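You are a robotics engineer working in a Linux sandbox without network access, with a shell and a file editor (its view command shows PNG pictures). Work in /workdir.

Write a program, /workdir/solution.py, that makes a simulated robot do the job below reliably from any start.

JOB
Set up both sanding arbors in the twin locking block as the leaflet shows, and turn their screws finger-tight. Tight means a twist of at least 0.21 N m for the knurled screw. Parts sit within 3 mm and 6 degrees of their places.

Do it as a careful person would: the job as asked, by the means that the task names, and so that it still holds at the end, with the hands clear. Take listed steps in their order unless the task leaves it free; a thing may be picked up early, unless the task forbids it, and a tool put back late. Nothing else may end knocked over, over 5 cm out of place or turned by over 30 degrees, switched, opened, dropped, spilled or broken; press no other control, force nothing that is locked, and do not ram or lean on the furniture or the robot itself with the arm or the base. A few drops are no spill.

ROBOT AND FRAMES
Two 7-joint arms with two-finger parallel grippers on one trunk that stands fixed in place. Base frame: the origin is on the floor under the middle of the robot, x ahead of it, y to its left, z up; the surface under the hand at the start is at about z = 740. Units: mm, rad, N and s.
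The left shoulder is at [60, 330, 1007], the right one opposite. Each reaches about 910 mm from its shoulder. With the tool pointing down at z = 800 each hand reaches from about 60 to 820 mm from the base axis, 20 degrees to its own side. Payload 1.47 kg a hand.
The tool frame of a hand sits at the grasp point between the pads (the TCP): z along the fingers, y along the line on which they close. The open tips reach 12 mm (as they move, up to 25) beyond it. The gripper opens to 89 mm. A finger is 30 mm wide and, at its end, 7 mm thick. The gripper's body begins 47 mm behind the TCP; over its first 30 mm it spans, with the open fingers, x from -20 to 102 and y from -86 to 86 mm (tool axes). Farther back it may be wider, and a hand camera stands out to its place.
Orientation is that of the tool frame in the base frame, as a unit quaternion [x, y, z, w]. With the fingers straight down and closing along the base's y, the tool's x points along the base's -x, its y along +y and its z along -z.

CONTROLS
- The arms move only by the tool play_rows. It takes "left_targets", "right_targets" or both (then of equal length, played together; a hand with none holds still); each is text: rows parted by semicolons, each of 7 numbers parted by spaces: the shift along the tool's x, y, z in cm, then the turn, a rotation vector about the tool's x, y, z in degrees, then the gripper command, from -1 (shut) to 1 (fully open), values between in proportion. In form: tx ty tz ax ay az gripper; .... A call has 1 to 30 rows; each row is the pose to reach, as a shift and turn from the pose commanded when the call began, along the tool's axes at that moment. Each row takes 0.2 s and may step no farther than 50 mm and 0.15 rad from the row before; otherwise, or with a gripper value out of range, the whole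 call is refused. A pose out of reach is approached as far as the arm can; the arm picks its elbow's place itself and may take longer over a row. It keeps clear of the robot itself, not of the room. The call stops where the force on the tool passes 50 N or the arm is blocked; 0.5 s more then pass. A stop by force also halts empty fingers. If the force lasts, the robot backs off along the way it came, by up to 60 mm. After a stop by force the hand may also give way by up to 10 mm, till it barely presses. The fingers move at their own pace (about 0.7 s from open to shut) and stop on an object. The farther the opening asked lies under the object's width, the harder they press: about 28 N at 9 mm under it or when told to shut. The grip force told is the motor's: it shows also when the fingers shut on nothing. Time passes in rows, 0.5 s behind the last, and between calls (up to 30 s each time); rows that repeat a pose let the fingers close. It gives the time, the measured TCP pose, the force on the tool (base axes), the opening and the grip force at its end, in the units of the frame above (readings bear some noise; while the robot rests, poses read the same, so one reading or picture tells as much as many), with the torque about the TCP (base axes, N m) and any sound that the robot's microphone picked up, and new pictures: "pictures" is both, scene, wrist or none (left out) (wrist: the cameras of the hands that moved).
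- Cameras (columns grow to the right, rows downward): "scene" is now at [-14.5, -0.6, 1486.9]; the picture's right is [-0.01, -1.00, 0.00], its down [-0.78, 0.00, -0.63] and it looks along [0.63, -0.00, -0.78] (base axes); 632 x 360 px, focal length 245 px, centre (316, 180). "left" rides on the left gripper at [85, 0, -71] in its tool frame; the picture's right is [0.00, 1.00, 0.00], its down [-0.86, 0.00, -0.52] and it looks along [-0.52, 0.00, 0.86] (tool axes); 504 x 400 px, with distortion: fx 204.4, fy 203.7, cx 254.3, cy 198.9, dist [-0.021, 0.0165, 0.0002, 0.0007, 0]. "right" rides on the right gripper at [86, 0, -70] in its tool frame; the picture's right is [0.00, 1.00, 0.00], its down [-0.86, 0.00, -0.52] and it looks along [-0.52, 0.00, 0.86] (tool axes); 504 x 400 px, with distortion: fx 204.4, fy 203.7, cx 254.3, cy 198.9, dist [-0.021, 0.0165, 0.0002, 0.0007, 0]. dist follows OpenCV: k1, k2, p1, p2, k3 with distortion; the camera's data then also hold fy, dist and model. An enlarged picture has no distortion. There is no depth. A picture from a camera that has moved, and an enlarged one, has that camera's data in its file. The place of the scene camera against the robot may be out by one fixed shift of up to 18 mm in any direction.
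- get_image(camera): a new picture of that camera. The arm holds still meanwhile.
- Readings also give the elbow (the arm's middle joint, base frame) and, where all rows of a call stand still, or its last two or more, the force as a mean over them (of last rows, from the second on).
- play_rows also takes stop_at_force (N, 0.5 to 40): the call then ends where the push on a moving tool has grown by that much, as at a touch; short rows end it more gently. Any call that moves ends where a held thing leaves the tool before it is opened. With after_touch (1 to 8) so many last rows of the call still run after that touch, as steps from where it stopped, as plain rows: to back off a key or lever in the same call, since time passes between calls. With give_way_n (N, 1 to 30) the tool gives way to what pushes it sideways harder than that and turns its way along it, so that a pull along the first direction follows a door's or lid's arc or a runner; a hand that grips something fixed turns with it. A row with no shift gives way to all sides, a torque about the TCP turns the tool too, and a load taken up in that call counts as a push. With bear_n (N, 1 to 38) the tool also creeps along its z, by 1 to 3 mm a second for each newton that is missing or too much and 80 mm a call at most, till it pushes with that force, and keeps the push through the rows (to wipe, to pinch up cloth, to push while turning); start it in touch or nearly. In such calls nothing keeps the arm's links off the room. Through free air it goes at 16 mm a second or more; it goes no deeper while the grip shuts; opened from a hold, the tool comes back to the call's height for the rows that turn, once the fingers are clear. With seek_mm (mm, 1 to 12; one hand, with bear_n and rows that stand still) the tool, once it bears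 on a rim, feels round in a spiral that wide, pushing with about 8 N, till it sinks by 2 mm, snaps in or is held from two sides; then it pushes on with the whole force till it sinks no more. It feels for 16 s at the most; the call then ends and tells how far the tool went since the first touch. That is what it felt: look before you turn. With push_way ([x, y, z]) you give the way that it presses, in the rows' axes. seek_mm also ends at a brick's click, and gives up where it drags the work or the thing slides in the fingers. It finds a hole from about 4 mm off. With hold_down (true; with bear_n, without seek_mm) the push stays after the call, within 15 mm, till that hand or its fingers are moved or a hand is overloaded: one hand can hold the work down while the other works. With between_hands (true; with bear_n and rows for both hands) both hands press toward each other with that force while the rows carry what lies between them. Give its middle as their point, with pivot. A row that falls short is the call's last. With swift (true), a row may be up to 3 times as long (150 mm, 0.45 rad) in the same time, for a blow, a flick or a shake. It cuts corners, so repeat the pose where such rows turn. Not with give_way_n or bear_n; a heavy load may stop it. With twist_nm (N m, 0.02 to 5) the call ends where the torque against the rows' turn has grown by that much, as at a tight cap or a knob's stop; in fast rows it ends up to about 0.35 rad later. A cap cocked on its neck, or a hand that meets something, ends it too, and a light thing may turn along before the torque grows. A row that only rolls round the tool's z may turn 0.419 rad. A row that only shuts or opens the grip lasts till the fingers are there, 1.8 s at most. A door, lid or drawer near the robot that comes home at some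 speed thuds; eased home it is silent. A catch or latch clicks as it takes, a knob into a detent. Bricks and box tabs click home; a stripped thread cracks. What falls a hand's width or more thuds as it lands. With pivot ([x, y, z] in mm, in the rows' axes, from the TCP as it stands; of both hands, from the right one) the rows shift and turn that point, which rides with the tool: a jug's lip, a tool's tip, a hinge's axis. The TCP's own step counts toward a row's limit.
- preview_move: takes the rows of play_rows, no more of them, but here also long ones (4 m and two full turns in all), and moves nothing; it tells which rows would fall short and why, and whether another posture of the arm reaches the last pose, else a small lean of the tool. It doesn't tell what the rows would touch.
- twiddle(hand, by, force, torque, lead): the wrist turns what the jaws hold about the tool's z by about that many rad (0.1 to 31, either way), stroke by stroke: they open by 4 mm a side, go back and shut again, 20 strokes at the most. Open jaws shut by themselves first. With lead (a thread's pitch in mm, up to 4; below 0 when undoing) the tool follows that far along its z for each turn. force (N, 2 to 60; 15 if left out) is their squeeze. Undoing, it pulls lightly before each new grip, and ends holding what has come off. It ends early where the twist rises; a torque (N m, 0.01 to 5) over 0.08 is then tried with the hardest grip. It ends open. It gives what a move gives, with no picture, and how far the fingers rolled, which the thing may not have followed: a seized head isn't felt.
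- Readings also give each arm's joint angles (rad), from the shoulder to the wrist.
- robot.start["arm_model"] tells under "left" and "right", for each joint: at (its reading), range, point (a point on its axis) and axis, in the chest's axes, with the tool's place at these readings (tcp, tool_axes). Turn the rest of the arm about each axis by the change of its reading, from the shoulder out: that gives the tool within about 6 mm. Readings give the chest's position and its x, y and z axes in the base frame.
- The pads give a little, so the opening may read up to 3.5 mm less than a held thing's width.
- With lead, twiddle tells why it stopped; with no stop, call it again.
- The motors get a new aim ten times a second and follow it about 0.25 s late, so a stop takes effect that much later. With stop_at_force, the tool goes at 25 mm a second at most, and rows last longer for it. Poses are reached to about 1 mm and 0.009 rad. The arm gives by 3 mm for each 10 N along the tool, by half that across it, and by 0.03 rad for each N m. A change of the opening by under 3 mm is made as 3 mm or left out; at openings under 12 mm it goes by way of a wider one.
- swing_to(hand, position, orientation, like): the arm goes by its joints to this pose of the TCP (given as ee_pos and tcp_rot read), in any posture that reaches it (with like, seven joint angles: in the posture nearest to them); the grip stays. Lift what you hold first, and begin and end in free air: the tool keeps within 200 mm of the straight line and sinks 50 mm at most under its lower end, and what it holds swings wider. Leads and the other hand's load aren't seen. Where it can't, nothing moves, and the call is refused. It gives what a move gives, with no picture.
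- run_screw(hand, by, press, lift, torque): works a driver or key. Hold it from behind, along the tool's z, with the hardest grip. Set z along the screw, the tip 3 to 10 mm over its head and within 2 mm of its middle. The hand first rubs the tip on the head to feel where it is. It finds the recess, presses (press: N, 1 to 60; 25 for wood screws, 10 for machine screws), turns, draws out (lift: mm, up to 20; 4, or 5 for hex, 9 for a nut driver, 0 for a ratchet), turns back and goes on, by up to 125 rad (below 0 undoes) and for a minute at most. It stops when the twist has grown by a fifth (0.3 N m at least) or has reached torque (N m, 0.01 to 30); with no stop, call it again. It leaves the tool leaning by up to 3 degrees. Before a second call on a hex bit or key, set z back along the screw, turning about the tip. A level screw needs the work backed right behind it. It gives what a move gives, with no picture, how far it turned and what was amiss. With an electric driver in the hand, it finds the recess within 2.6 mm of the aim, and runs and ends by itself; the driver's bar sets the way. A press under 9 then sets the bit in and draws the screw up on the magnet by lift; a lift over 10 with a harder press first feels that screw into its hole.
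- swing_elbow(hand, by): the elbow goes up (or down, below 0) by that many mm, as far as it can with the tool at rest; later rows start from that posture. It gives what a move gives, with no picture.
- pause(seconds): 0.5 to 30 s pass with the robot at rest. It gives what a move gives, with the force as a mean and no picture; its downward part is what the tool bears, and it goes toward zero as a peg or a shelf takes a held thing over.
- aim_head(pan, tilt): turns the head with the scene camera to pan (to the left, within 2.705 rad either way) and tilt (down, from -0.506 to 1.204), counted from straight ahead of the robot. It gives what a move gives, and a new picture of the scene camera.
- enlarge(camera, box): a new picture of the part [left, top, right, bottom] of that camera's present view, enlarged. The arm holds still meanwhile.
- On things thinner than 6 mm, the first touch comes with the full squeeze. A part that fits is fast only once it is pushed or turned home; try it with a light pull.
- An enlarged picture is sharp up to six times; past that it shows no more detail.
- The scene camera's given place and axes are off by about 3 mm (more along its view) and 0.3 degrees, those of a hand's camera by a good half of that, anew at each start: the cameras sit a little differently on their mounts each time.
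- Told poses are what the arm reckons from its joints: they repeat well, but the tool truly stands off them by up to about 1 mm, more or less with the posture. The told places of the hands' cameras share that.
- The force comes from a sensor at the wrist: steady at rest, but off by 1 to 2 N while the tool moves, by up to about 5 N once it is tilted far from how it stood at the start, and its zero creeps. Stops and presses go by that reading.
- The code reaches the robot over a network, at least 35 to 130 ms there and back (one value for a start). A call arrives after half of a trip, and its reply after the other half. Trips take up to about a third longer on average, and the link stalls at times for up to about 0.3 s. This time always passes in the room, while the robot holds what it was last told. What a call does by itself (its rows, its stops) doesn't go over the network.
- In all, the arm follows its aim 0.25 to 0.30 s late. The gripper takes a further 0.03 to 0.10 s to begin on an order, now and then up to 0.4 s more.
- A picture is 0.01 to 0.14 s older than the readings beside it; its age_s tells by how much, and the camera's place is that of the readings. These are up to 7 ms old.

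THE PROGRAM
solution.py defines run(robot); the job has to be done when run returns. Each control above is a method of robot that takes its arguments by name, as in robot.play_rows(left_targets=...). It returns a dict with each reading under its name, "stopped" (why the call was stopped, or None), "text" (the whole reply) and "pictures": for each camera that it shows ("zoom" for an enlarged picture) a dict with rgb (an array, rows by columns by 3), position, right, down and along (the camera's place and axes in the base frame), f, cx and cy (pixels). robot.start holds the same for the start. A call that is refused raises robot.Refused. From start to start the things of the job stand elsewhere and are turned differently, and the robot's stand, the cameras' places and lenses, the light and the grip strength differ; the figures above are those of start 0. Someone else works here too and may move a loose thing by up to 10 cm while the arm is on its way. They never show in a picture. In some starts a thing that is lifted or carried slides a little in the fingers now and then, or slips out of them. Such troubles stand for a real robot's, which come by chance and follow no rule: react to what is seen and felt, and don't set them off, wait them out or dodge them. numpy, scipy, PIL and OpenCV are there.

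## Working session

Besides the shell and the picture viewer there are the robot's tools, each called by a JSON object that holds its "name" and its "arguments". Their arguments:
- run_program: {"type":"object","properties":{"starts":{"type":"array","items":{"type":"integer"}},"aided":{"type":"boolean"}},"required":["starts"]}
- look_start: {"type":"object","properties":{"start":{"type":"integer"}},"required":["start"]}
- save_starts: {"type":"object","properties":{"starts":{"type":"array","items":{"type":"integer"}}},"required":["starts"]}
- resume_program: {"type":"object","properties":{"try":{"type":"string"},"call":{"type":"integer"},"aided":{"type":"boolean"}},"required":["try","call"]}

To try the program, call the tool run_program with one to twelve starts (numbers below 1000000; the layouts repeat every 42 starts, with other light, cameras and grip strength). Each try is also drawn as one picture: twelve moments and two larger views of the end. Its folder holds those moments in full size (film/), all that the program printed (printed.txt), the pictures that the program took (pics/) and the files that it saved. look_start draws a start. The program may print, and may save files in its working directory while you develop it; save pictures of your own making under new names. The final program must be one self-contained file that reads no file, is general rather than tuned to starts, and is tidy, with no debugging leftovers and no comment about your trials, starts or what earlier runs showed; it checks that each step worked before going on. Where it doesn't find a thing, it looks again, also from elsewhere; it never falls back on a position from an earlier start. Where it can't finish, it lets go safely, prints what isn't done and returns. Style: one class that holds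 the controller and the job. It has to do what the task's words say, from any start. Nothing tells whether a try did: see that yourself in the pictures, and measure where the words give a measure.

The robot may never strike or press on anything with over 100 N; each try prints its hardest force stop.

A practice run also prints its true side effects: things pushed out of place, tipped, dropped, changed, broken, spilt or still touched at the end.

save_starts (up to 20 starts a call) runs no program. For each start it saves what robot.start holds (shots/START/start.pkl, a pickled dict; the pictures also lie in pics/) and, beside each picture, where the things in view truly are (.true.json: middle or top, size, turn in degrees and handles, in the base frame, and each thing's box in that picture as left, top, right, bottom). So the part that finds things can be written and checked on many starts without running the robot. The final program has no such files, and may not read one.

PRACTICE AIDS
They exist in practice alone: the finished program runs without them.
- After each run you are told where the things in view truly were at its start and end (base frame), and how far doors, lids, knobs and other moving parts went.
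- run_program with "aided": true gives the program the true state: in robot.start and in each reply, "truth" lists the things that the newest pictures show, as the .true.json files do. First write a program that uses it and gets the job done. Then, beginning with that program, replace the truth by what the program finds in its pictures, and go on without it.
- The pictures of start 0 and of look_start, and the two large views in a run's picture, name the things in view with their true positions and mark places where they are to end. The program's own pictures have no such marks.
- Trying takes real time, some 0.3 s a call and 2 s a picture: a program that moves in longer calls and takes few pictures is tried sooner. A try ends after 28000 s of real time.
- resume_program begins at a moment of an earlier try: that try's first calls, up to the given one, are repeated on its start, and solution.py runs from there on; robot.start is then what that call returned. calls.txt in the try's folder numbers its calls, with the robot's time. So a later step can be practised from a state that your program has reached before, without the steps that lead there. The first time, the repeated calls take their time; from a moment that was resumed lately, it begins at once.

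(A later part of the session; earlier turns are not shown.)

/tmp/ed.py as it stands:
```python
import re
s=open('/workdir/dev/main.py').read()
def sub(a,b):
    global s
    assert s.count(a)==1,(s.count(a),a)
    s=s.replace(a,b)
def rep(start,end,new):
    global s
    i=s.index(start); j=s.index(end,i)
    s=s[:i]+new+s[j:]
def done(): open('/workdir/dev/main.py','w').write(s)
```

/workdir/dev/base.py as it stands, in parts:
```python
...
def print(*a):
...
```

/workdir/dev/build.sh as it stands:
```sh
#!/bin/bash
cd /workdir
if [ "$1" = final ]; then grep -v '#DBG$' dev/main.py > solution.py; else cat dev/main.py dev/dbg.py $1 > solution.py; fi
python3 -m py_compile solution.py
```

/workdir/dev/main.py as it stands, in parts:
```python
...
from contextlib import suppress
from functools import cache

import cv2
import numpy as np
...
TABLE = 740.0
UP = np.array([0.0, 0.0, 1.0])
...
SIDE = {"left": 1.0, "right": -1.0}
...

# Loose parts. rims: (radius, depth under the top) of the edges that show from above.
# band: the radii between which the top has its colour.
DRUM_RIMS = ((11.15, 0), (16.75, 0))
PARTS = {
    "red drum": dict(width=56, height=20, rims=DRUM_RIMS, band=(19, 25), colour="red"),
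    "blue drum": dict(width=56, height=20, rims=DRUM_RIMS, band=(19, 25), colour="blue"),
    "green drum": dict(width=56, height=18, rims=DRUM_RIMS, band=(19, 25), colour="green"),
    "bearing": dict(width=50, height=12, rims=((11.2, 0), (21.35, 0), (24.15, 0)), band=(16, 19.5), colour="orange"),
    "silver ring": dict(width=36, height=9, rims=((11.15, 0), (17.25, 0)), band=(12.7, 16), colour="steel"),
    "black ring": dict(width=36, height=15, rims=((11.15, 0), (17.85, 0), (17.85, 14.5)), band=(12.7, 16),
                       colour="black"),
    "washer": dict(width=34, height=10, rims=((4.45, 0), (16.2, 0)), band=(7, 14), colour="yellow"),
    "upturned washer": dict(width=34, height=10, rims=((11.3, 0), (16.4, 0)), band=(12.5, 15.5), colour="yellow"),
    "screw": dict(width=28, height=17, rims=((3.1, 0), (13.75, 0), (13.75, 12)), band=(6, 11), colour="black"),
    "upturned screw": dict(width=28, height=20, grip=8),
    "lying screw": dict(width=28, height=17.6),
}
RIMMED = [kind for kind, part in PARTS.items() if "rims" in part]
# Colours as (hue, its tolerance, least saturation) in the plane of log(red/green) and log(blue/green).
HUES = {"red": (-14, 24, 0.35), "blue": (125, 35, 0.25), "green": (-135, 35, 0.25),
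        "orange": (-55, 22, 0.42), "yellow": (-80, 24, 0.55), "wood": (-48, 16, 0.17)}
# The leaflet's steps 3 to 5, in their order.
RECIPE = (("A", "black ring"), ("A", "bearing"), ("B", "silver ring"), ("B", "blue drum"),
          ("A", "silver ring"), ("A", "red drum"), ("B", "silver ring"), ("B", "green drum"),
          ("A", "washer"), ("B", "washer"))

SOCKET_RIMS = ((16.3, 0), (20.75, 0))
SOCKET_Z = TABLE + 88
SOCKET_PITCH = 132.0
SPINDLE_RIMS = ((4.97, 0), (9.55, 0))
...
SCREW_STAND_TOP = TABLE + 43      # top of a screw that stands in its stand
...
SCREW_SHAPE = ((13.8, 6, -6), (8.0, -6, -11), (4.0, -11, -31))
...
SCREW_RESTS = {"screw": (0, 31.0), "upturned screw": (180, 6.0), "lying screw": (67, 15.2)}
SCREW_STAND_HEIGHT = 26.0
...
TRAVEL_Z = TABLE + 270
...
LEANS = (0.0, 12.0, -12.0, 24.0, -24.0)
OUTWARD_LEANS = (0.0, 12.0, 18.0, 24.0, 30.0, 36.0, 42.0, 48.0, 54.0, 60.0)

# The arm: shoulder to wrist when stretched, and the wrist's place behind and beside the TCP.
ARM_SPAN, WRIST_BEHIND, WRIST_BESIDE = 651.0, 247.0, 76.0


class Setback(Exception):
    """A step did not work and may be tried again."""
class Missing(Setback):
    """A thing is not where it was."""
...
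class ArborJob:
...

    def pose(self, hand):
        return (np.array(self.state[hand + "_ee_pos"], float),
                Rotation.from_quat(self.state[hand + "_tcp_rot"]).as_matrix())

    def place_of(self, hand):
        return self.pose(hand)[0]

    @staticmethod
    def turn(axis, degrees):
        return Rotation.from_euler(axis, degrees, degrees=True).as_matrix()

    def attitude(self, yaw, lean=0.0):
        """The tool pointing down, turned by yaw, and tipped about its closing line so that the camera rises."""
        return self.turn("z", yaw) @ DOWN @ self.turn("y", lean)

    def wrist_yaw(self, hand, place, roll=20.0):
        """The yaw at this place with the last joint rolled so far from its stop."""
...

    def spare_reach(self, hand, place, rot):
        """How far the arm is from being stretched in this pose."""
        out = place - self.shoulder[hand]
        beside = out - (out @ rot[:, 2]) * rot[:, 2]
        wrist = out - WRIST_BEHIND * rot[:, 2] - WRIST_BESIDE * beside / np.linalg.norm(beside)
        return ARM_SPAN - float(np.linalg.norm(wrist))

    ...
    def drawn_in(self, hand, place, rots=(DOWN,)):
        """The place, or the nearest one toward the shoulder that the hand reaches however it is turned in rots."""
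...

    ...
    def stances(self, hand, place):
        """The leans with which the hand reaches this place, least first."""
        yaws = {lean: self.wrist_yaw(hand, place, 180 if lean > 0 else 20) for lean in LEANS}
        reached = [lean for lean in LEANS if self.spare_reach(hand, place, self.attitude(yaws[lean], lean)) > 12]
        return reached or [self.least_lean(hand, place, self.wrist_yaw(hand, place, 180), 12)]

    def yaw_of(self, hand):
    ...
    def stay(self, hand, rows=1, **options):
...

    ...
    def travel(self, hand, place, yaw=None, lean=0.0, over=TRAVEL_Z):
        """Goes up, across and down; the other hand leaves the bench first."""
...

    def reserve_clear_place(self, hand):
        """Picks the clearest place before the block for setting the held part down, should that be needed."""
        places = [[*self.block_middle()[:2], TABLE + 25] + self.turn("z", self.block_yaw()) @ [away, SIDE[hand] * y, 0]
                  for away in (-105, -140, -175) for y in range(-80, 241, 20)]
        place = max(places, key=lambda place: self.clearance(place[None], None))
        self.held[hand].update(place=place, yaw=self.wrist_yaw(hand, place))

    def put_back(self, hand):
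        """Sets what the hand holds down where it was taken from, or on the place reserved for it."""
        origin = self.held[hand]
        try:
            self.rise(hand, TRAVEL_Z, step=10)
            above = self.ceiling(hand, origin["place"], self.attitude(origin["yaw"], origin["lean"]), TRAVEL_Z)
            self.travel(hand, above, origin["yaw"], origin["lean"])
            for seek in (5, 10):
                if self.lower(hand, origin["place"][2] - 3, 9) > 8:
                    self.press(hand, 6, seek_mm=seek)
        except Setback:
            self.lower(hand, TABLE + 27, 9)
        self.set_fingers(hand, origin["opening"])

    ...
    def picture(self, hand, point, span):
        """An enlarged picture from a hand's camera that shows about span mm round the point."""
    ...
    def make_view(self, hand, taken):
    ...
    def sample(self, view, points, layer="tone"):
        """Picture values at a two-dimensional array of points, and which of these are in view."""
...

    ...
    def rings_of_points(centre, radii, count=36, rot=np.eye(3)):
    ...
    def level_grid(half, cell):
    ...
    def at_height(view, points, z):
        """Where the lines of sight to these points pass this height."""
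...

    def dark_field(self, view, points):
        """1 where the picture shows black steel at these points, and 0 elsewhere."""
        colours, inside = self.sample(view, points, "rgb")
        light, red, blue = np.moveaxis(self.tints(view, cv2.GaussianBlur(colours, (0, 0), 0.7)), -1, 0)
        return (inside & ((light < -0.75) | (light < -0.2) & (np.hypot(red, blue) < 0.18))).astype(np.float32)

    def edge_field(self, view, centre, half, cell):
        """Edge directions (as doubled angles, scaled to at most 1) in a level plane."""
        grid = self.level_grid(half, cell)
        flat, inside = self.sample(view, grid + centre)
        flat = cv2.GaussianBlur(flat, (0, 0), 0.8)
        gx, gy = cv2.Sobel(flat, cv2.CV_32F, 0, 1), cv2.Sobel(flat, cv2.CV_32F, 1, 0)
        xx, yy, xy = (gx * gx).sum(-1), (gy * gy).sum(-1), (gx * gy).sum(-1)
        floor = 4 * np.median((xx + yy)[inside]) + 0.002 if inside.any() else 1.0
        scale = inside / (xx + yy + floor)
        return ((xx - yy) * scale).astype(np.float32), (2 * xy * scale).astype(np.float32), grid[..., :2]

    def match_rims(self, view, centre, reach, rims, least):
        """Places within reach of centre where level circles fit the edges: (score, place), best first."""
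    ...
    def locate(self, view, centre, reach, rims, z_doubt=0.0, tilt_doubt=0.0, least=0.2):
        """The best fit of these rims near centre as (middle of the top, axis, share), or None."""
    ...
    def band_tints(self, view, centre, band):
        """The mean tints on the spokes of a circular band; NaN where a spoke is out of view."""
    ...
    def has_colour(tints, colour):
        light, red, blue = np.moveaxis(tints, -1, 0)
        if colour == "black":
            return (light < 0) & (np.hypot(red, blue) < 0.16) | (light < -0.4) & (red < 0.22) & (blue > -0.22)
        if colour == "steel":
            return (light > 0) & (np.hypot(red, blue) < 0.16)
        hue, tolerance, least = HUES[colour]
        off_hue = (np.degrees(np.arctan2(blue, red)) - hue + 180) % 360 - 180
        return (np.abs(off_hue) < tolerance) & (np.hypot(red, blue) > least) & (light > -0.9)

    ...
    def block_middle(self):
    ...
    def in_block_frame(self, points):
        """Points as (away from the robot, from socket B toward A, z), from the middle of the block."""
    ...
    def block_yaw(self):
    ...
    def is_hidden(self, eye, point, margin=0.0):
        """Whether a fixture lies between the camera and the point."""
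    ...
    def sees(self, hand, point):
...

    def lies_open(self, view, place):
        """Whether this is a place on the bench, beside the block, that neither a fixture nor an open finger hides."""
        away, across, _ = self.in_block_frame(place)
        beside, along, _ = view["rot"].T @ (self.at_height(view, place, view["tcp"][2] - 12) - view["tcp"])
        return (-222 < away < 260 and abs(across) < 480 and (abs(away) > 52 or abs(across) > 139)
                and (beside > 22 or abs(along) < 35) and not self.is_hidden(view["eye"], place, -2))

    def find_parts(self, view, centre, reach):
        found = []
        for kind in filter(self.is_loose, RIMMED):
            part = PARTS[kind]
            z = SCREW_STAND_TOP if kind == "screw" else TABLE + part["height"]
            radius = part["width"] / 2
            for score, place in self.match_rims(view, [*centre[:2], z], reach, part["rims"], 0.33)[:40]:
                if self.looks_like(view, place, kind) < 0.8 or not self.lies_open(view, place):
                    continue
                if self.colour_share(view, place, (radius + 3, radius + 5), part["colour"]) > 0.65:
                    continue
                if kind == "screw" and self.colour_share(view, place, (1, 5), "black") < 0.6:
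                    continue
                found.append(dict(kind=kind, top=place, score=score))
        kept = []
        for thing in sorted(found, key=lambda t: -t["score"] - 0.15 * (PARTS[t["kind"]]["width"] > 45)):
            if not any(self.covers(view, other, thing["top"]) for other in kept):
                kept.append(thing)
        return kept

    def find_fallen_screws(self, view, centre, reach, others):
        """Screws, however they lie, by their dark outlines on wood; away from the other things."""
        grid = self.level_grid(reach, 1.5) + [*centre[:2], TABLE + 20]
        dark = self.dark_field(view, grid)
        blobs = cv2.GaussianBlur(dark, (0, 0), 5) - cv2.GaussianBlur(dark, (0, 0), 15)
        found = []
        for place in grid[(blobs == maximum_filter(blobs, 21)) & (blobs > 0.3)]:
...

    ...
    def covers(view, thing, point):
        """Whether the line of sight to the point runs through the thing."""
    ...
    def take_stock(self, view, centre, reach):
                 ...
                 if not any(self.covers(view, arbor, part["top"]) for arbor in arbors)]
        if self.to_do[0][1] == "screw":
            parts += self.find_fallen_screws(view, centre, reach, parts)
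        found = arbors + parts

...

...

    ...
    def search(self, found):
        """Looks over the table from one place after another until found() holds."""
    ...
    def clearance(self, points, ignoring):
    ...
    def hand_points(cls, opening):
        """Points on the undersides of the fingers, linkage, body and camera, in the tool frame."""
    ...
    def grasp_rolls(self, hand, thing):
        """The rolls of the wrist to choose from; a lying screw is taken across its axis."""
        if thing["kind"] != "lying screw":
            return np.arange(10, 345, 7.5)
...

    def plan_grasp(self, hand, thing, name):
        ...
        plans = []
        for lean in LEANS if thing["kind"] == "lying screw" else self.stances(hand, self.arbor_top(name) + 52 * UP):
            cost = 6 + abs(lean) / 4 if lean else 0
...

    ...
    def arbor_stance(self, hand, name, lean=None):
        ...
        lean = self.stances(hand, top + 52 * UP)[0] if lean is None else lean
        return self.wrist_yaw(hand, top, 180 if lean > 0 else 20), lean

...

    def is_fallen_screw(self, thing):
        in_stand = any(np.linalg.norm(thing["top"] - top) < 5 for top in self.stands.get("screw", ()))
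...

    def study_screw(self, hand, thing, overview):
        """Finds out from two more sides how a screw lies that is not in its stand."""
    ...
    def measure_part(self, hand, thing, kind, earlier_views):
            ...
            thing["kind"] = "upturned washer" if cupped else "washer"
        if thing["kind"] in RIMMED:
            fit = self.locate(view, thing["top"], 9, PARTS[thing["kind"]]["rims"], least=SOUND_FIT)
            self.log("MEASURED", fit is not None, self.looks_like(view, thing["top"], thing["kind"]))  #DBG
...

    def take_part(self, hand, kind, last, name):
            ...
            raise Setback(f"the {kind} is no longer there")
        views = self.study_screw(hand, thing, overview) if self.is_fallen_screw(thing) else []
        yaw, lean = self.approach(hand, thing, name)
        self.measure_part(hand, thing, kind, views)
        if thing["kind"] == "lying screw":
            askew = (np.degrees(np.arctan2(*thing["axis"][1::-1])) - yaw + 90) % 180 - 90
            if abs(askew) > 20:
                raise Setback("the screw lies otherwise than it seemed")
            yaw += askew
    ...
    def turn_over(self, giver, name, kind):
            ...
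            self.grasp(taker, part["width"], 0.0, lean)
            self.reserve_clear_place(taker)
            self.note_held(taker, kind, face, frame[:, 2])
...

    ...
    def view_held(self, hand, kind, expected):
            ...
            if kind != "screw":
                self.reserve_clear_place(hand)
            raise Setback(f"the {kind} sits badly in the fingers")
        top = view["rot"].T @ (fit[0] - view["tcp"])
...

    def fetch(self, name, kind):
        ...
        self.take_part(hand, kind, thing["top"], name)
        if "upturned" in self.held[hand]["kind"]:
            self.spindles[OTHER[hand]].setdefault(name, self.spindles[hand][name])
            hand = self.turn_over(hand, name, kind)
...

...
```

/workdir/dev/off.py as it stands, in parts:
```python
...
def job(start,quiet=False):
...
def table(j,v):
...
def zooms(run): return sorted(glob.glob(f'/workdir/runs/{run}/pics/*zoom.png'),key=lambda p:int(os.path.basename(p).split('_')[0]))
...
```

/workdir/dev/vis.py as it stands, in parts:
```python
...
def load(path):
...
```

View /workdir/runs/042_start38/film.png

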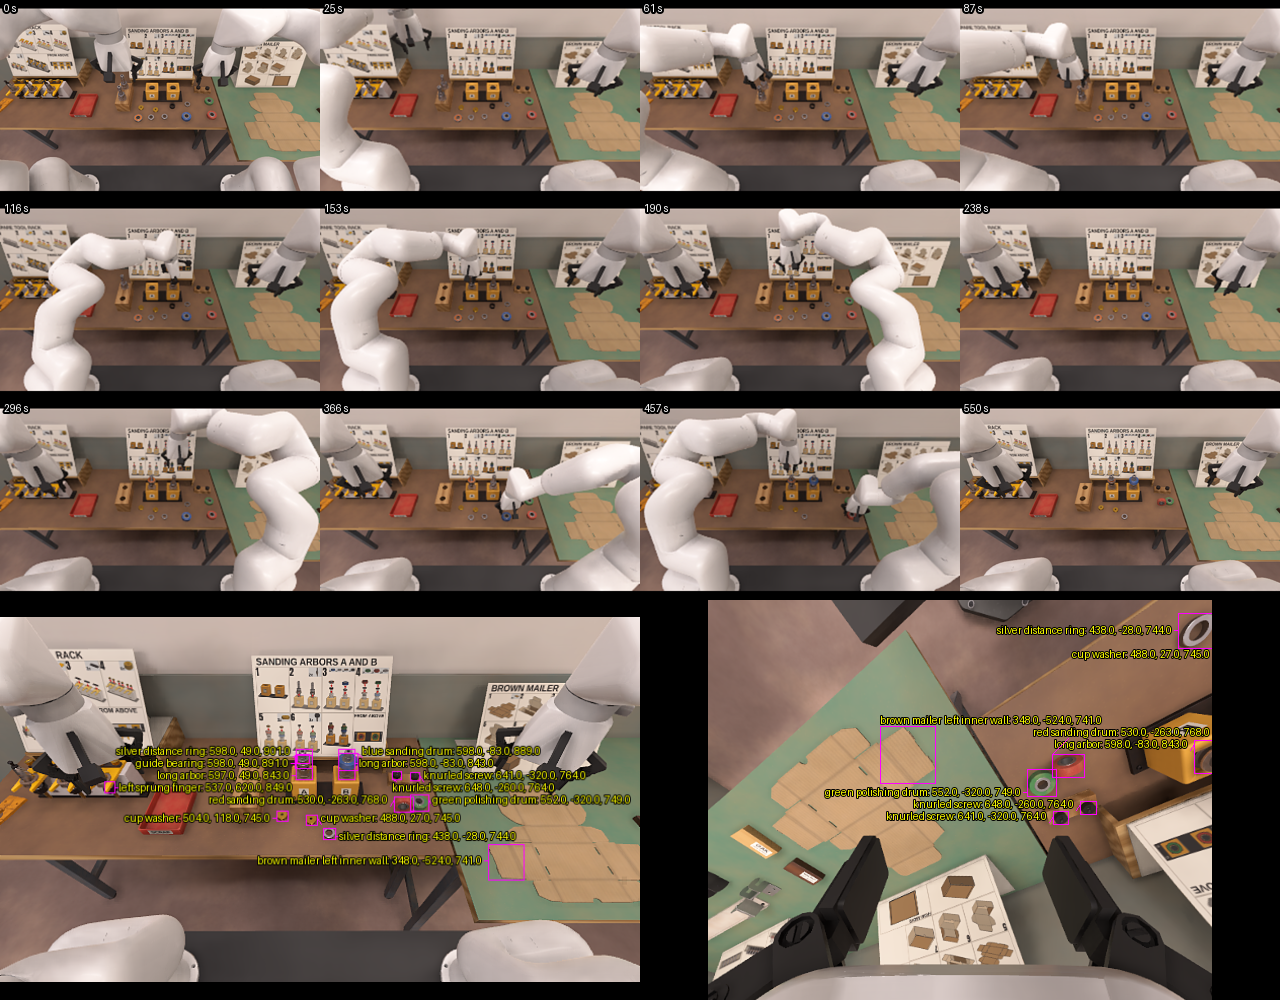

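View /workdir/runs/042_start39/film.png

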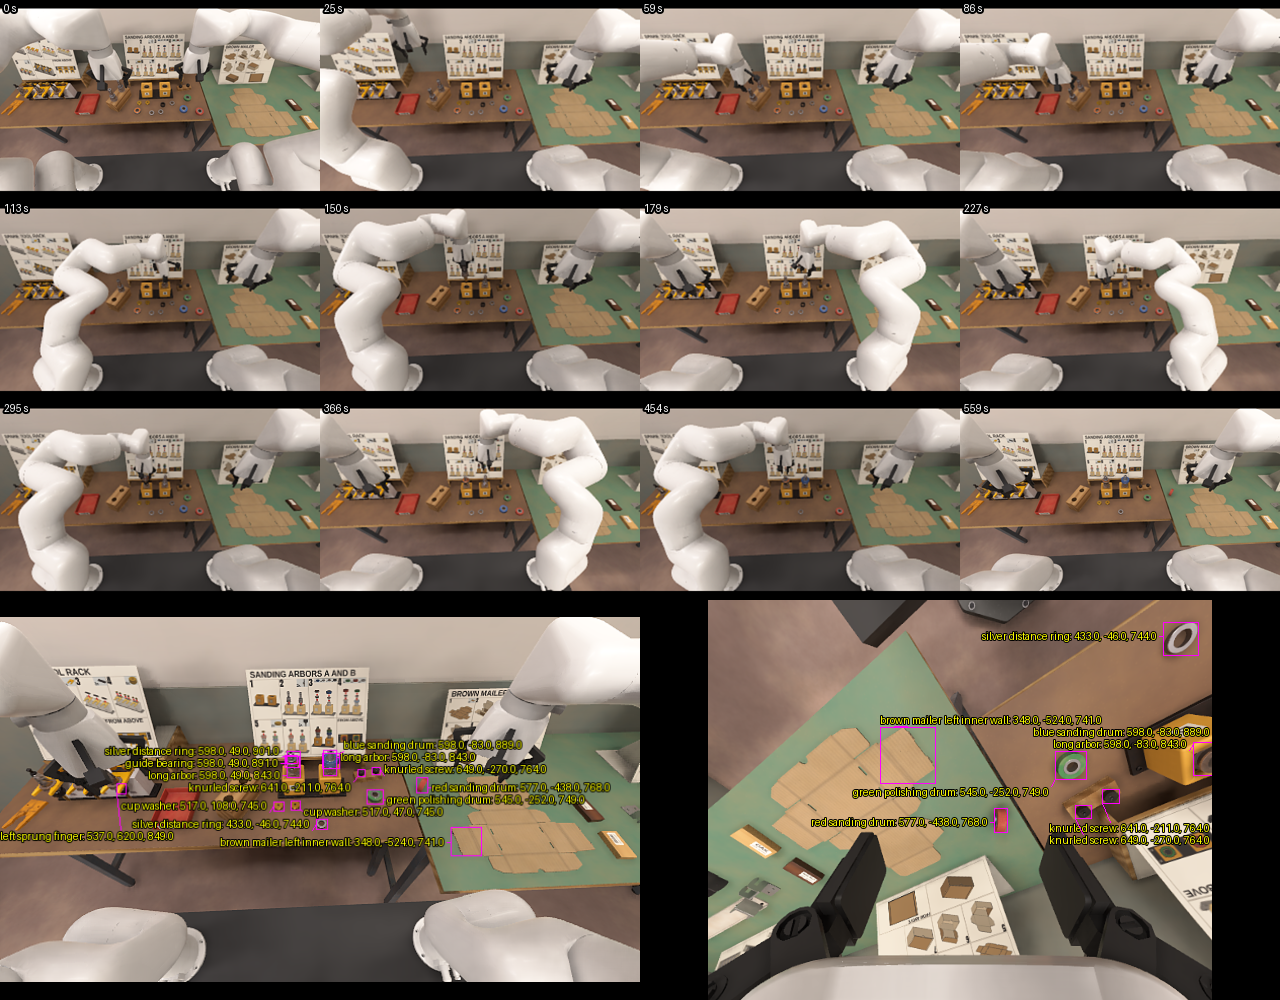

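```bash
cd /workdir
python3 - <<'E'
import glob,re,collections
c=collections.Counter(); n=0
for f in sorted(glob.glob('/workdir/runs/0[234]*_start*/log.txt')):
    r=int(f.split('/')[3][:3])
    if r<23: continue
    L=open(f).read().split('\n')
    if len(L)<300: continue
    n+=1; kind=None
    for l in L:
        m=re.search(r'=== STEP \w (.*)',l)
        if m: kind=m.group(1)
        if 'SETBACK' in l and ('Astray' in l or 'Slipped' in l): c[kind]+=1
print(n,c)
E
cat /tmp/mont.py | head -20
python3 /tmp/mont.py /tmp/m.png 4 0.85 runs/042_start38/pics/{341,345,351,360}_zoom.png runs/042_start39/pics/{339,344,350,373}_zoom.png
```

```text
130 Counter({'silver ring': 19, 'washer': 14, 'black ring': 9, 'screw': 9, 'blue drum': 5, 'bearing': 4, 'green drum': 3, 'red drum': 2, 'arbor': 1})
import sys
from PIL import Image
out=sys.argv[1]; cols=int(sys.argv[2]); sc=float(sys.argv[3]); fs=sys.argv[4:]
ims=[Image.open(f).convert('RGB') for f in fs]
w=int(max(i.width for i in ims)*sc); h=int(max(i.height for i in ims)*sc)
W=Image.new('RGB',(w*cols,h*((len(ims)+cols-1)//cols)))
for k,i in enumerate(ims):
    W.paste(i.resize((int(i.width*sc),int(i.height*sc)),Image.LANCZOS),(w*(k%cols),h*(k//cols)))
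W.save(out)
```

View /tmp/m.png

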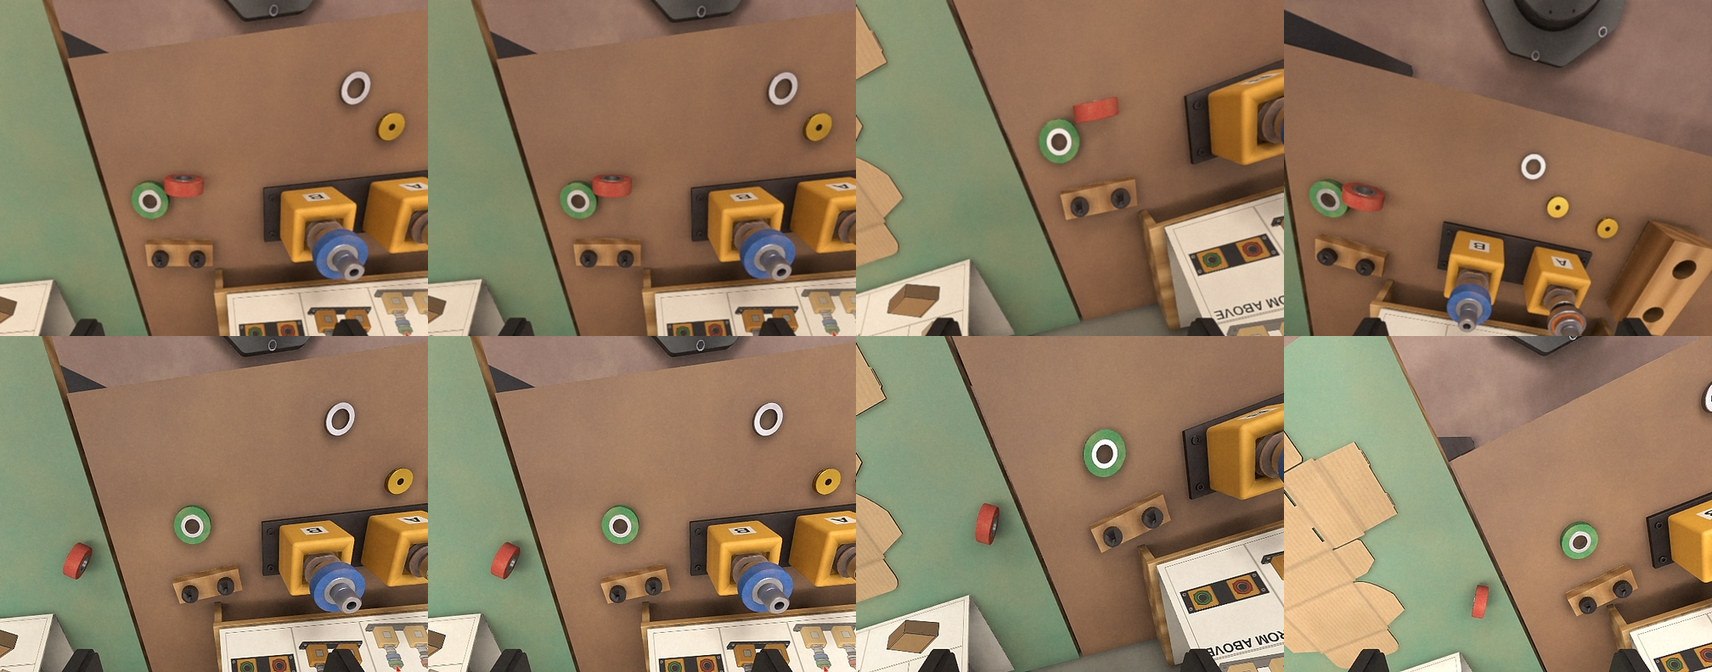

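```bash
cd /workdir; cat > /tmp/e3.py <<'E'
exec(open('/tmp/ed.py').read())
rep('# Loose parts. rims:','# Colours as (hue','''# Loose parts. rims: (radius, depth under the top) of the edges that show from above.
# band: the radii between which the top has its colour. side: the colour of its outline, where that is another.
DRUM_RIMS = ((11.15, 0), (16.75, 0))
PARTS = {
    "red drum": dict(width=56, height=20, rims=DRUM_RIMS, band=(19, 25), colour="red"),
    "blue drum": dict(width=56, height=20, rims=DRUM_RIMS, band=(19, 25), colour="blue"),
    "green drum": dict(width=56, height=18, rims=DRUM_RIMS, band=(19, 25), colour="green"),
    "bearing": dict(width=50, height=12, rims=((11.2, 0), (21.35, 0), (24.15, 0)), band=(16, 19.5), colour="orange",
                    side="grey"),
    "silver ring": dict(width=36, height=9, rims=((11.15, 0), (17.25, 0)), band=(12.7, 16), colour="steel",
                        side="grey"),
    "black ring": dict(width=36, height=15, rims=((11.15, 0), (17.85, 0), (17.85, 14.5)), band=(12.7, 16),
                       colour="black", side="dark"),
    "washer": dict(width=34, height=10, rims=((4.45, 0), (16.2, 0)), band=(7, 14), colour="yellow"),
    "upturned washer": dict(width=34, height=10, rims=((11.3, 0), (16.4, 0)), band=(12.5, 15.5), colour="yellow"),
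    "screw": dict(width=28, height=17, rims=((3.1, 0), (13.75, 0), (13.75, 12)), band=(6, 11), colour="black",
                  side="dark"),
    "upturned screw": dict(width=28, height=20, grip=8),
    "lying screw": dict(width=28, height=17.6),
}
RIMMED = [kind for kind, part in PARTS.items() if "rims" in part]
''')
sub('''          ("A", "washer"), ("B", "washer"))
''','''          ("A", "washer"), ("B", "washer"))
# A part that lies on its rim is taken by its upper half, and no more of its height counts.
PARTS.update({"lying " + kind: dict(width=PARTS[kind]["width"], height=PARTS[kind]["width"] / 2 + 9)
              for _, kind in RECIPE})
''')
sub('''OUTWARD_LEANS = (0.0, 12.0, 18.0, 24.0, 30.0, 36.0, 42.0, 48.0, 54.0, 60.0)
''','''OUTWARD_LEANS = (0.0, 12.0, 18.0, 24.0, 30.0, 36.0, 42.0, 48.0, 54.0, 60.0)
LAYING_LEAN = 54.0                # the lean with which a part that was taken from its rim is laid on its face
''')
sub('''    def spare_reach(self, hand, place, rot):''','''    def leaning_yaw(self, hand, place, lean):
        """The yaw at this place with which a leaning hand points away from the shoulder."""
        return self.wrist_yaw(hand, place, 180 if lean > 0 else 20)

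    def spare_reach(self, hand, place, rot):''')
sub('''        yaws = {lean: self.wrist_yaw(hand, place, 180 if lean > 0 else 20) for lean in LEANS}
        reached = [lean for lean in LEANS if self.spare_reach(hand, place, self.attitude(yaws[lean], lean)) > 12]
''','''        reached = [lean for lean in LEANS
                   if self.spare_reach(hand, place, self.attitude(self.leaning_yaw(hand, place, lean), lean)) > 12]
''')
sub('''        return self.wrist_yaw(hand, top, 180 if lean > 0 else 20), lean''','''        return self.leaning_yaw(hand, top, lean), lean''')
rep('    def reserve_clear_place(self, hand):','    def put_back(','''    def reserve_clear_place(self, hand, lean):
        """Picks the clearest place before the block for setting the held part down with this lean."""
        held, plans = self.held[hand], []
        for away, across in product((-105, -140, -175), range(-100, 301, 20)):
            place = self.turn("z", self.block_yaw()) @ [away, SIDE[hand] * across, TABLE + 27]
            place[:2] += self.block_middle()[:2]
            yaw = self.leaning_yaw(hand, place, lean)
            rot = self.attitude(yaw, lean)
            room = min(self.clearance(self.hand_points(held["opening"]) @ rot.T + place, None),
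                       self.clearance((place + 20 * rot[:, 2] - 10 * UP)[None], None) - held["width"] / 2)
            spare = self.spare_reach(hand, place + 160 * UP, rot)
            plans.append((min(room, 30) + min(spare - 8, 0) + min(FOLDED_SPARE - spare, 0) / 5, place, yaw))
        _, place, yaw = max(plans, key=lambda plan: plan[0])
        self.log("CLEAR PLACE", _, place, yaw, self.spare_reach(hand, place, self.attitude(yaw, lean)))  #DBG
        held.update(place=place, yaw=yaw, lean=lean)

''')
sub('''ARM_SPAN, WRIST_BEHIND, WRIST_BESIDE = 651.0, 247.0, 76.0
''','''ARM_SPAN, WRIST_BEHIND, WRIST_BESIDE = 651.0, 247.0, 76.0
FOLDED_SPARE = 340.0              # with more reach to spare than this, the arm is folded up tightly
''')
sub('from functools import cache\n','from functools import cache\nfrom itertools import product\n')
sub('''origin["place"][2] - 3, 9) > 8:''','''origin["place"][2] - 3, 9) > 15:''')
sub('self.reserve_clear_place(taker)','self.reserve_clear_place(taker, lean)')
sub('''                self.reserve_clear_place(hand)
''','''                self.reserve_clear_place(hand, self.held[hand]["lean"])
''')
rep('    def dark_field(','    def edge_field(','''    def outline_field(self, view, points, kind):
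        """1 where the picture shows the colour of this kind of part at these points, and 0 elsewhere."""
        colours, inside = self.sample(view, points, "rgb")
        tints = self.tints(view, cv2.GaussianBlur(colours, (0, 0), 0.7))
        return (inside & self.has_colour(tints, PARTS[kind].get("side", PARTS[kind]["colour"]))).astype(np.float32)

''')
sub('''        if colour == "steel":
''','''        if colour == "dark":
            return (light < -0.75) | (light < -0.2) & (np.hypot(red, blue) < 0.18)
        if colour == "grey":
            return np.hypot(red, blue) < 0.18
        if colour == "steel":
''')
rep('    def lies_open(','    def find_parts(','''    def lies_open(self, view, place, kind):
        """Whether this is a place beside the block that neither a fixture nor an open finger hides.
        Drums, which roll far and are known by their colour, are also looked for beyond the ends of the bench."""
        away, across, _ = self.in_block_frame(place)
        beside, along, _ = view["rot"].T @ (self.at_height(view, place, view["tcp"][2] - 12) - view["tcp"])
        return (-222 < away < 260 and abs(across) < (620 if "drum" in kind else 480)
                and (abs(away) > 52 or abs(across) > 139)
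                and (beside > 22 or abs(along) < 35) and not self.is_hidden(view["eye"], place, -2))

''')
sub('''< 0.8 or not self.lies_open(view, place):''','''< 0.8 or not self.lies_open(view, place, kind):''')
rep('    def find_fallen_screws(','    @staticmethod\n    def covers(','''    def find_fallen(self, view, centre, reach, kind, parts):
        """Parts of this kind that do not lie face up, by their outlines; away from the like parts that do."""
        grid = self.level_grid(reach, 1.5) + [*centre[:2], TABLE + 20]
        field = self.outline_field(view, grid, kind)
        blobs = cv2.GaussianBlur(field, (0, 0), 5) - cv2.GaussianBlur(field, (0, 0), 15)
        like = [part for part in parts if PARTS[part["kind"]]["colour"] == PARTS[kind]["colour"]]
        found = []
        for place in grid[(blobs == maximum_filter(blobs, 21)) & (blobs > 0.3)]:
            if any(self.covers(view, other, place) for other in like + found) or not self.lies_open(view, place, kind):
                continue
            around = self.band_tints(view, place, np.add((10, 16), PARTS[kind]["width"] / 2))
            if np.isfinite(around).all() and ("drum" in kind or self.has_colour(around, "wood").mean() > 0.4):
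                found.append(self.fit_outline([view], place, kind, 0.8))
        self.log("fallen", [(t["kind"], t["top"].round().tolist(), round(t["score"], 2)) for t in found])  #DBG
        return [part for part in found if part["score"] > 0.2]

    def outline_gains(self, view, kind, middle, axis, shape, cell):
        """For small shifts of a part: the area in its colour that it explains, less the area that it gets wrong.
        Also returns the area of its outline."""
        half, frame = int(52 / cell), Rotation.align_vectors([axis], [UP])[0].as_matrix()
        inner = np.zeros((2 * half + 1, 2 * half + 1), np.float32)
        for radius, *ends in shape:
            rims = np.concatenate([self.rings_of_points(middle + end * axis, [radius], 24, frame) for end in ends])
            flat = (self.at_height(view, rims, middle[2]) - middle)[..., 1::-1] / cell + half
            cv2.fillConvexPoly(inner, cv2.convexHull(np.round(16 * flat).astype(np.int32)), 1, shift=4)
        margin = cv2.dilate(inner, np.ones((2 * int(2.5 / cell) + 1,) * 2, np.uint8)) - inner
        grid = self.level_grid(half * cell + 0.36 * PARTS[kind]["width"], cell)
        matches = cv2.matchTemplate(self.outline_field(view, middle + grid, kind), 2 * inner - margin, cv2.TM_CCORR)
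        perspective = ((view["eye"][2] - TABLE) / (view["eye"] - middle)[2]) ** 2
        return (cv2.GaussianBlur(matches, (0, 0), 1.0) - inner.sum()) * perspective, inner.sum() * perspective

    @staticmethod
    def rests(kind, step):
        """The ways in which a fallen part may lie: (name, height of its middle, tilt, heading, shape)."""
        if kind != "screw":
            radius, half = PARTS[kind]["width"] / 2, PARTS[kind]["height"] / 2
            return [("lying " + kind, radius, 90, heading, [(radius, half, -half)])
                    for heading in np.arange(0, 180, step)]
        in_stand = ("screw", SCREW_STAND_TOP - TABLE - 6, 0, 0, SCREW_SHAPE[:2])
        return [in_stand] + [(name, base + height, tilt, heading, SCREW_SHAPE)
                             for name, (tilt, height) in SCREW_RESTS.items() for base in (0, SCREW_STAND_HEIGHT)
                             for heading in np.arange(0, 360, step if name == "lying screw" else 360)]

    def fit_outline(self, views, near, kind, cell):
        """The pose in which a fallen part near this point, as the first view shows it, fits all views best."""
        fits = []
        for name, height, tilt, heading, shape in self.rests(kind, 15 * cell):
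            axis = self.turn("z", heading) @ self.turn("y", tilt) @ UP
            middle = self.at_height(views[0], near, TABLE + height)
            gains, area = map(sum, zip(*(self.outline_gains(view, kind, middle, axis, shape, cell) for view in views)))
            middle[:2] += (np.unravel_index(np.argmax(gains), gains.shape) - (np.array(gains.shape) - 1) / 2) * cell
            if name == "upturned screw":
                top, axis = middle - 31 * axis, UP
            else:
                top = middle + (6 * axis if kind == "screw" else height * UP)
            fits.append((gains.max(), dict(kind=name, top=top, middle=middle, axis=axis, score=gains.max() / area)))
        self.fits = fits  #DBG
        return max(fits, key=lambda fit: fit[0])[1]

''')
sub('''        if self.to_do[0][1] == "screw":
            parts += self.find_fallen_screws(view, centre, reach, parts)
''','''        wanted = self.to_do[0][1]
        if wanted == "screw" or wanted != "arbor" and not any(part["kind"] == wanted for part in parts):
            parts += self.find_fallen(view, centre, reach, wanted, parts)
''')
sub('''        """The rolls of the wrist to choose from; a lying screw is taken across its axis."""
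        if thing["kind"] != "lying screw":''','''        """The rolls of the wrist to choose from; a lying part is taken across its axis."""
        if "lying" not in thing["kind"]:''')
sub('''for lean in LEANS if thing["kind"] == "lying screw" else''','''for lean in LEANS if "lying" in thing["kind"] else''')
rep('    def is_fallen_screw(','        if thing["kind"] in RIMMED:\n            fit = self.locate(','''    def is_fallen(self, thing):
        in_stand = any(np.linalg.norm(thing["top"] - top) < 5 for top in self.stands.get("screw", ()))
        return "lying" in thing["kind"] or "screw" in thing["kind"] and not in_stand

    def study(self, hand, thing, kind, overview):
        """Finds out from two more sides how a fallen part lies."""
        middle, views = thing.get("middle", thing["top"]), [overview]
        for roll in (100, 200):
            self.travel(hand, self.drawn_in(hand, [*middle[:2], TRAVEL_Z - 20]), self.wrist_yaw(hand, middle, roll))
            self.stay(hand)
            if self.sees(hand, middle):
                views.append(self.picture(hand, middle, PARTS[kind]["width"] + 62))
        thing.update(self.fit_outline(views, middle, kind, 0.6))
        self.log("STUDY", len(views), thing)  #DBG
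        return views

    def measure_part(self, hand, thing, kind, earlier_views):
        """Updates a part's place, and the way it lies, from a picture taken close by.
        A part that shows its colour but not its level rims lies askew, and keeps the place seen from above."""
        middle = thing.get("middle", thing["top"])
        view = self.picture(hand, middle, PARTS[kind]["width"] + (42 if earlier_views else 25))
        if earlier_views:
            thing.update(self.fit_outline([view, *earlier_views], middle, kind, 0.4))
            self.log("OUTLINE", thing)  #DBG
            if thing["score"] < 0.3:
                raise Missing(f"the {kind} is no longer there")
        elif kind == "washer":
            cupped = self.match_rims(view, middle, 9, PARTS["upturned washer"]["rims"], 0.63)
            thing["kind"] = "upturned washer" if cupped else "washer"
''')
sub('''self.study_screw(hand, thing, overview) if self.is_fallen_screw(thing) else []''','''self.study(hand, thing, kind, overview) if self.is_fallen(thing) else []''')
sub('''        if thing["kind"] == "lying screw":
            askew''','''        if "lying" in thing["kind"]:
            askew''')
sub('''raise Setback("the screw lies otherwise than it seemed")''','''raise Setback(f"the {kind} lies otherwise than it seemed")''')
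sub('''        if "upturned" in self.held[hand]["kind"]:
''','''        if "lying" in self.held[hand]["kind"] and kind != "screw":
            self.reserve_clear_place(hand, LAYING_LEAN)
            raise Setback(f"the {kind} has to be laid on its face first")
        if "upturned" in self.held[hand]["kind"]:
''')
done()
E
python3 /tmp/e3.py; dev/build.sh; awk 'length>120' dev/main.py | grep -v '#DBG'; grep -n '"head"\|fit_screw\|dark_field\|SCREW_LENGTH' dev/main.py | cut -c1-140; cat runs/042_start38/pics/341_zoom.json | head -c 900; ls dev
```

```text
63:SCREW_LENGTH = 37.0
1237:            length = SCREW_LENGTH if kind == "screw" else part["height"]
1428:            touching = washer[2] + self.line_up(hand, name, "screw", washer, SCREW_LENGTH)
{"position": [434.3, -208.1, 1170.8], "right": [0.1073, 0.9942, -0.0019], "down": [0.8502, -0.0908, 0.5185], "along": [0.5154, -0.0572, -0.8551], "f": 324.3, "cx": 252.1, "cy": 316.7, "age_s": 0.028}base.py
build.sh
dbg.py
lg.sh
main.py
main_v1.py
main_v10.py
main_v11.py
main_v12.py
main_v13.py
main_v2.py
main_v3.py
main_v4.py
main_v5.py
main_v6.py
main_v7.py
main_v8.py
main_v9.py
off.py
pk.sh
probe.py
sum.sh
vis.py
```

```bash
cd /workdir; cat dev/off.py; cat dev/dbg.py | head -30; cat runs/042_start38/pics/000_right.json
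```

```text
import sys,pickle,json,glob,os,time
sys.path.insert(0,'/workdir/dev')
from vis import load,save
from main import *
np.set_printoptions(precision=2,suppress=True,linewidth=220,legacy='1.25')
class R:
    Refused=Exception
def job(start,quiet=False):
    r=R(); r.start=pickle.load(open(f'/workdir/shots/{start%42}/start.pkl','rb'))
    ArborJob.log=(lambda s,*a:None) if quiet else (lambda s,*a:print(*a))
    j=ArborJob(r); j.to_do=[("B","arbor"),("A","arbor")]; return j
def table(j,v):
    c=v['rgb'].reshape(-1,3)[::7]; l=np.log(c+5)
    m=(abs(l[:,0]-l[:,1]-.26)<.1)&(abs(l[:,2]-l[:,1]+.24)<.1); j.table_colour[v['hand']]=np.median(c[m],0)
def zooms(run): return sorted(glob.glob(f'/workdir/runs/{run}/pics/*zoom.png'),key=lambda p:int(os.path.basename(p).split('_')[0]))
import re
def hands(run): return {int(m[1]):m[2] for m in re.finditer(r'\. pic (\d+) (\w+)',open(f'/workdir/runs/{run}/log.txt').read())}
def view(j,run,n):
    h=hands(run)[n]; return j.make_view(h,load(zooms(run)[n-1]))
def real_table(j,run):
    for n in (1,2):
        v=view(j,run,n); x,y=v['tcp'][0]+25,v['tcp'][1]
        patch = j.rings_of_points([x - 40, y, TABLE], np.linspace(10, 110, 40), 120)
        colours, inside = j.sample(v, patch, "rgb"); logs = np.log(colours[inside] + 5)
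        brown = (np.abs(logs[:, 0] - logs[:, 1] - 0.26) < 0.16) & (np.abs(logs[:, 2] - logs[:, 1] + 0.24) < 0.16)
        j.table_colour[v['hand']] = np.median(colours[inside][brown if brown.mean() > 0.15 else slice(None)], 0)
def truth(start):
    out={}
    for f in glob.glob(f'/workdir/shots/{start%42}/pics/*.true.json'):
        d=json.load(open(f)); d=d if isinstance(d,list) else d.get('things',d)
        for t in d:
            c=t.get('centre') or t.get('middle')
            if c: out[(t['name'],round(c[0]/5),round(c[1]/5))]=(t['name'],np.array(c))
    return list(out.values())
def setup(start,run,quiet=True):
    j=job(start,quiet)
    log=open(f'/workdir/runs/{run}/log.txt').read()
    for m in re.finditer(r'calib (\w+) \[([^\]]*)\] \[([^\]]*)\]',log):
        j.camera_error[m[1]]=np.r_[[float(x) for x in m[2].split()],np.radians([float(x) for x in m[3].split()])]
    real_table(j,run)
    return j
def over(j,v,curves,sc=2):
    im=cv2.resize(np.clip(v['rgb']*1.4,0,255).astype(np.uint8),None,fx=sc,fy=sc,interpolation=cv2.INTER_CUBIC)
    for P,col in curves:
        for u,w in (j.project(v,P).reshape(-1,2)+.5)*sc-.5: cv2.circle(im,(int(u),int(w)),1,col,-1)
    return im
def vec(s): return np.array([float(x) for x in s.replace(',',' ').split()])


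np.set_printoptions(precision=2, suppress=True, linewidth=250, legacy='1.25')
_L = open('log.txt', 'w')
def _log(self, *a):
    print('[%d]' % self.state.get('clock', 0), *[round(float(x), 2) if isinstance(x, (float, np.floating)) else x for x in a], file=_L); _L.flush()
def _st(self, h, opt):
    r = self.state
    self.log('  .', h[0], r[h + '_ee_pos'], 'yaw %.0f' % self.yaw_of(h), 'F', r[h + '_ft_force'], 'Tz', r[h + '_torque'][2], 'w', r[h + '_grip_width'], r[h + '_gripper_force'], 'j', np.round(r[h + '_joint angles'], 1).tolist(), opt or '', (r['stopped'] or '')[:130], r.get('sound', '') or r.get('heard', ''))
    for k in r:
        if k not in _keys:
            _keys.add(k); self.log('  . newkey', k, str(r[k])[:80].replace('\n', ' '))
    for l in r['text'].split('\n'):
        if any(w in l for w in ('sound', 'heard', 'thud', 'click', 'crack')): self.log('SOUND', l)
_keys = set()
_n = [0]
def _pic(self, h, t):
    _n[0] += 1; self.log('  . pic', _n[0], h)
def _scene(self):
    c = self.robot.get_image(camera='scene')['pictures']['scene']
    v = np.array([560, 0, 800.]) - c['position']; z = v @ c['along']
    u, w = c['cx'] + c['f'] * (v @ c['right']) / z, c['cy'] + c['f'] * (v @ c['down']) / z
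    self.robot.enlarge(camera='scene', box=[int(u - 110), int(w - 62), int(u + 110), int(w + 62)]); _n[0] += 1
ArborJob.log = _log; ArborJob.dbg_state = _st; ArborJob.dbg_pic = _pic; ArborJob.dbg_scene = _scene
{"position": [327.2, -211.5, 1133.8], "right": [-0.0006, 1.0, -0.0009], "down": [0.855, 0.0009, 0.5187], "along": [0.5187, -0.0005, -0.855], "f": 204.4, "cx": 254.3, "cy": 198.9, "fy": 203.7, "dist": [-0.021, 0.0165, 0.0002, 0.0007, 0], "model": "radial", "age_s": 0.041}
```

```bash
cd /workdir/dev; cat > /tmp/t1.py <<'E'
import sys; sys.path.insert(0,'/workdir/dev')
from off import *
def anyview(j,f):
    t=load(f); h='left' if t['position'][1]>-17 else 'right'
    return j.make_view(h,t)
for run,kind,true in (('042_start38','red drum',(530,-263)),('042_start39','red drum',(577,-438)),('039_start153','blue drum',(466,-43))):
    j=job(0,True); Z=zooms(run)
    for f in Z[:2]:
        v=anyview(j,f); table(j,v)
    j.sockets={'A':np.array([598.,49,828]),'B':np.array([598.,-83,828])}; j.to_do=[('A',kind),*RECIPE[6:],('A','screw')]
    print(run,true)
    for f in Z[-13:]:
        v=anyview(j,f)
        if v['tcp'][2]<1000: continue
        t0=time.time()
        c=np.array([v['tcp'][0]+45,v['tcp'][1],TABLE])
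        r=j.find_fallen(v,c,np.array([250.,300]),kind,[])
        print('  ',os.path.basename(f),v['tcp'].round(),[(t['top'].round().tolist(),round(np.degrees(np.arctan2(t['axis'][1],t['axis'][0]))),round(float(t['score']),2)) for t in r],round(time.time()-t0,1))
E
python3 /tmp/t1.py
```

```text
042_start38 (530, -263)
   338_zoom.png [ 519.  182. 1100.] [([464.0, 419.0, 796.0], 84, 0.82), ([571.0, 430.0, 796.0], 60, 0.81)] 0.2
   341_zoom.png [ 519. -218. 1101.] [([532.0, -263.0, 796.0], 168, 0.67)] 0.1
   343_zoom.png [ 519.  182. 1100.] [([571.0, 432.0, 796.0], 60, 0.81)] 0.1
   345_zoom.png [ 519. -218. 1100.] [([532.0, -263.0, 796.0], 168, 0.66)] 0.1
   348_zoom.png [ 593.  282. 1101.] [([466.0, 419.0, 796.0], 96, 0.82), ([573.0, 419.0, 796.0], 84, 0.82), ([574.0, 506.0, 796.0], 84, 0.79)] 0.2
   351_zoom.png [ 594. -318. 1100.] [([532.0, -262.0, 796.0], 168, 0.82)] 0.1
   356_zoom.png [ 453.   43. 1101.] [([530.0, -261.0, 796.0], 168, 0.54)] 0.1
   360_zoom.png [ 453.  -78. 1100.] [([531.0, -262.0, 796.0], 168, 0.59)] 0.1
   364_zoom.png [ 594.   82. 1099.] [] 0.0
   369_zoom.png [ 594. -119. 1100.] [([531.0, -263.0, 796.0], 168, 0.72)] 0.1
   372_zoom.png [ 444.  312. 1099.] [([463.0, 490.0, 796.0], 84, 0.81), ([460.0, 423.0, 796.0], 72, 0.8), ([574.0, 430.0, 796.0], 24, 0.82), ([573.0, 505.0, 796.0], 36, 0.72)] 0.3
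   375_zoom.png [ 443. -348. 1099.] [([533.0, -262.0, 796.0], 168, 0.61)] 0.1
042_start39 (577, -438)
   336_zoom.png [ 519.  183. 1100.] [([572.0, 434.0, 796.0], 60, 0.81)] 0.1
   339_zoom.png [ 520. -217. 1100.] [([576.0, -439.0, 796.0], 48, 0.57)] 0.1
   342_zoom.png [ 519.  183. 1100.] [([571.0, 434.0, 796.0], 60, 0.81)] 0.1
   344_zoom.png [ 520. -217. 1100.] [([576.0, -439.0, 796.0], 48, 0.58)] 0.1
   347_zoom.png [ 594.  283. 1100.] [([464.0, 420.0, 796.0], 96, 0.8), ([574.0, 427.0, 796.0], 84, 0.81)] 0.2
   350_zoom.png [ 594. -318. 1100.] [([576.0, -438.0, 796.0], 48, 0.56)] 0.1
   354_zoom.png [ 453.   43. 1100.] [] 0.0
   358_zoom.png [ 455.  -77. 1100.] [] 0.0
   363_zoom.png [ 594.   82. 1099.] [] 0.0
   367_zoom.png [ 594. -118. 1100.] [] 0.0
   370_zoom.png [ 444.  313. 1100.] [([460.0, 422.0, 796.0], 72, 0.8), ([464.0, 492.0, 796.0], 84, 0.82), ([575.0, 430.0, 796.0], 24, 0.82), ([572.0, 506.0, 796.0], 36, 0.77)] 0.3
   373_zoom.png [ 445. -347. 1100.] [([577.0, -436.0, 796.0], 60, 0.75)] 0.1
039_start153 (466, -43)
   326_zoom.png [ 519.  181. 1101.] [] 0.0
   329_zoom.png [ 518. -220. 1100.] [([469.0, -46.0, 796.0], 132, 0.38)] 0.1
   331_zoom.png [ 519.  181. 1101.] [] 0.0
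   333_zoom.png [ 518. -220. 1100.] [([469.0, -46.0, 796.0], 132, 0.39)] 0.1
   336_zoom.png [ 593.  281. 1100.] [] 0.0
   339_zoom.png [ 594. -319. 1100.] [] 0.0
   344_zoom.png [ 454.   41. 1100.] [([466.0, -45.0, 796.0], 132, 0.43)] 0.1
   348_zoom.png [ 453.  -80. 1099.] [([469.0, -44.0, 796.0], 132, 0.63)] 0.1
   352_zoom.png [ 594.   81. 1101.] [([467.0, -44.0, 796.0], 132, 0.53)] 0.1
   357_zoom.png [ 594. -119. 1100.] [([470.0, -45.0, 796.0], 132, 0.41)] 0.1
   360_zoom.png [ 444.  311. 1100.] [] 0.0
   363_zoom.png [ 444. -350. 1099.] [] 0.0
   367_zoom.png [  19.    7. 1381.] [] 0.0
```

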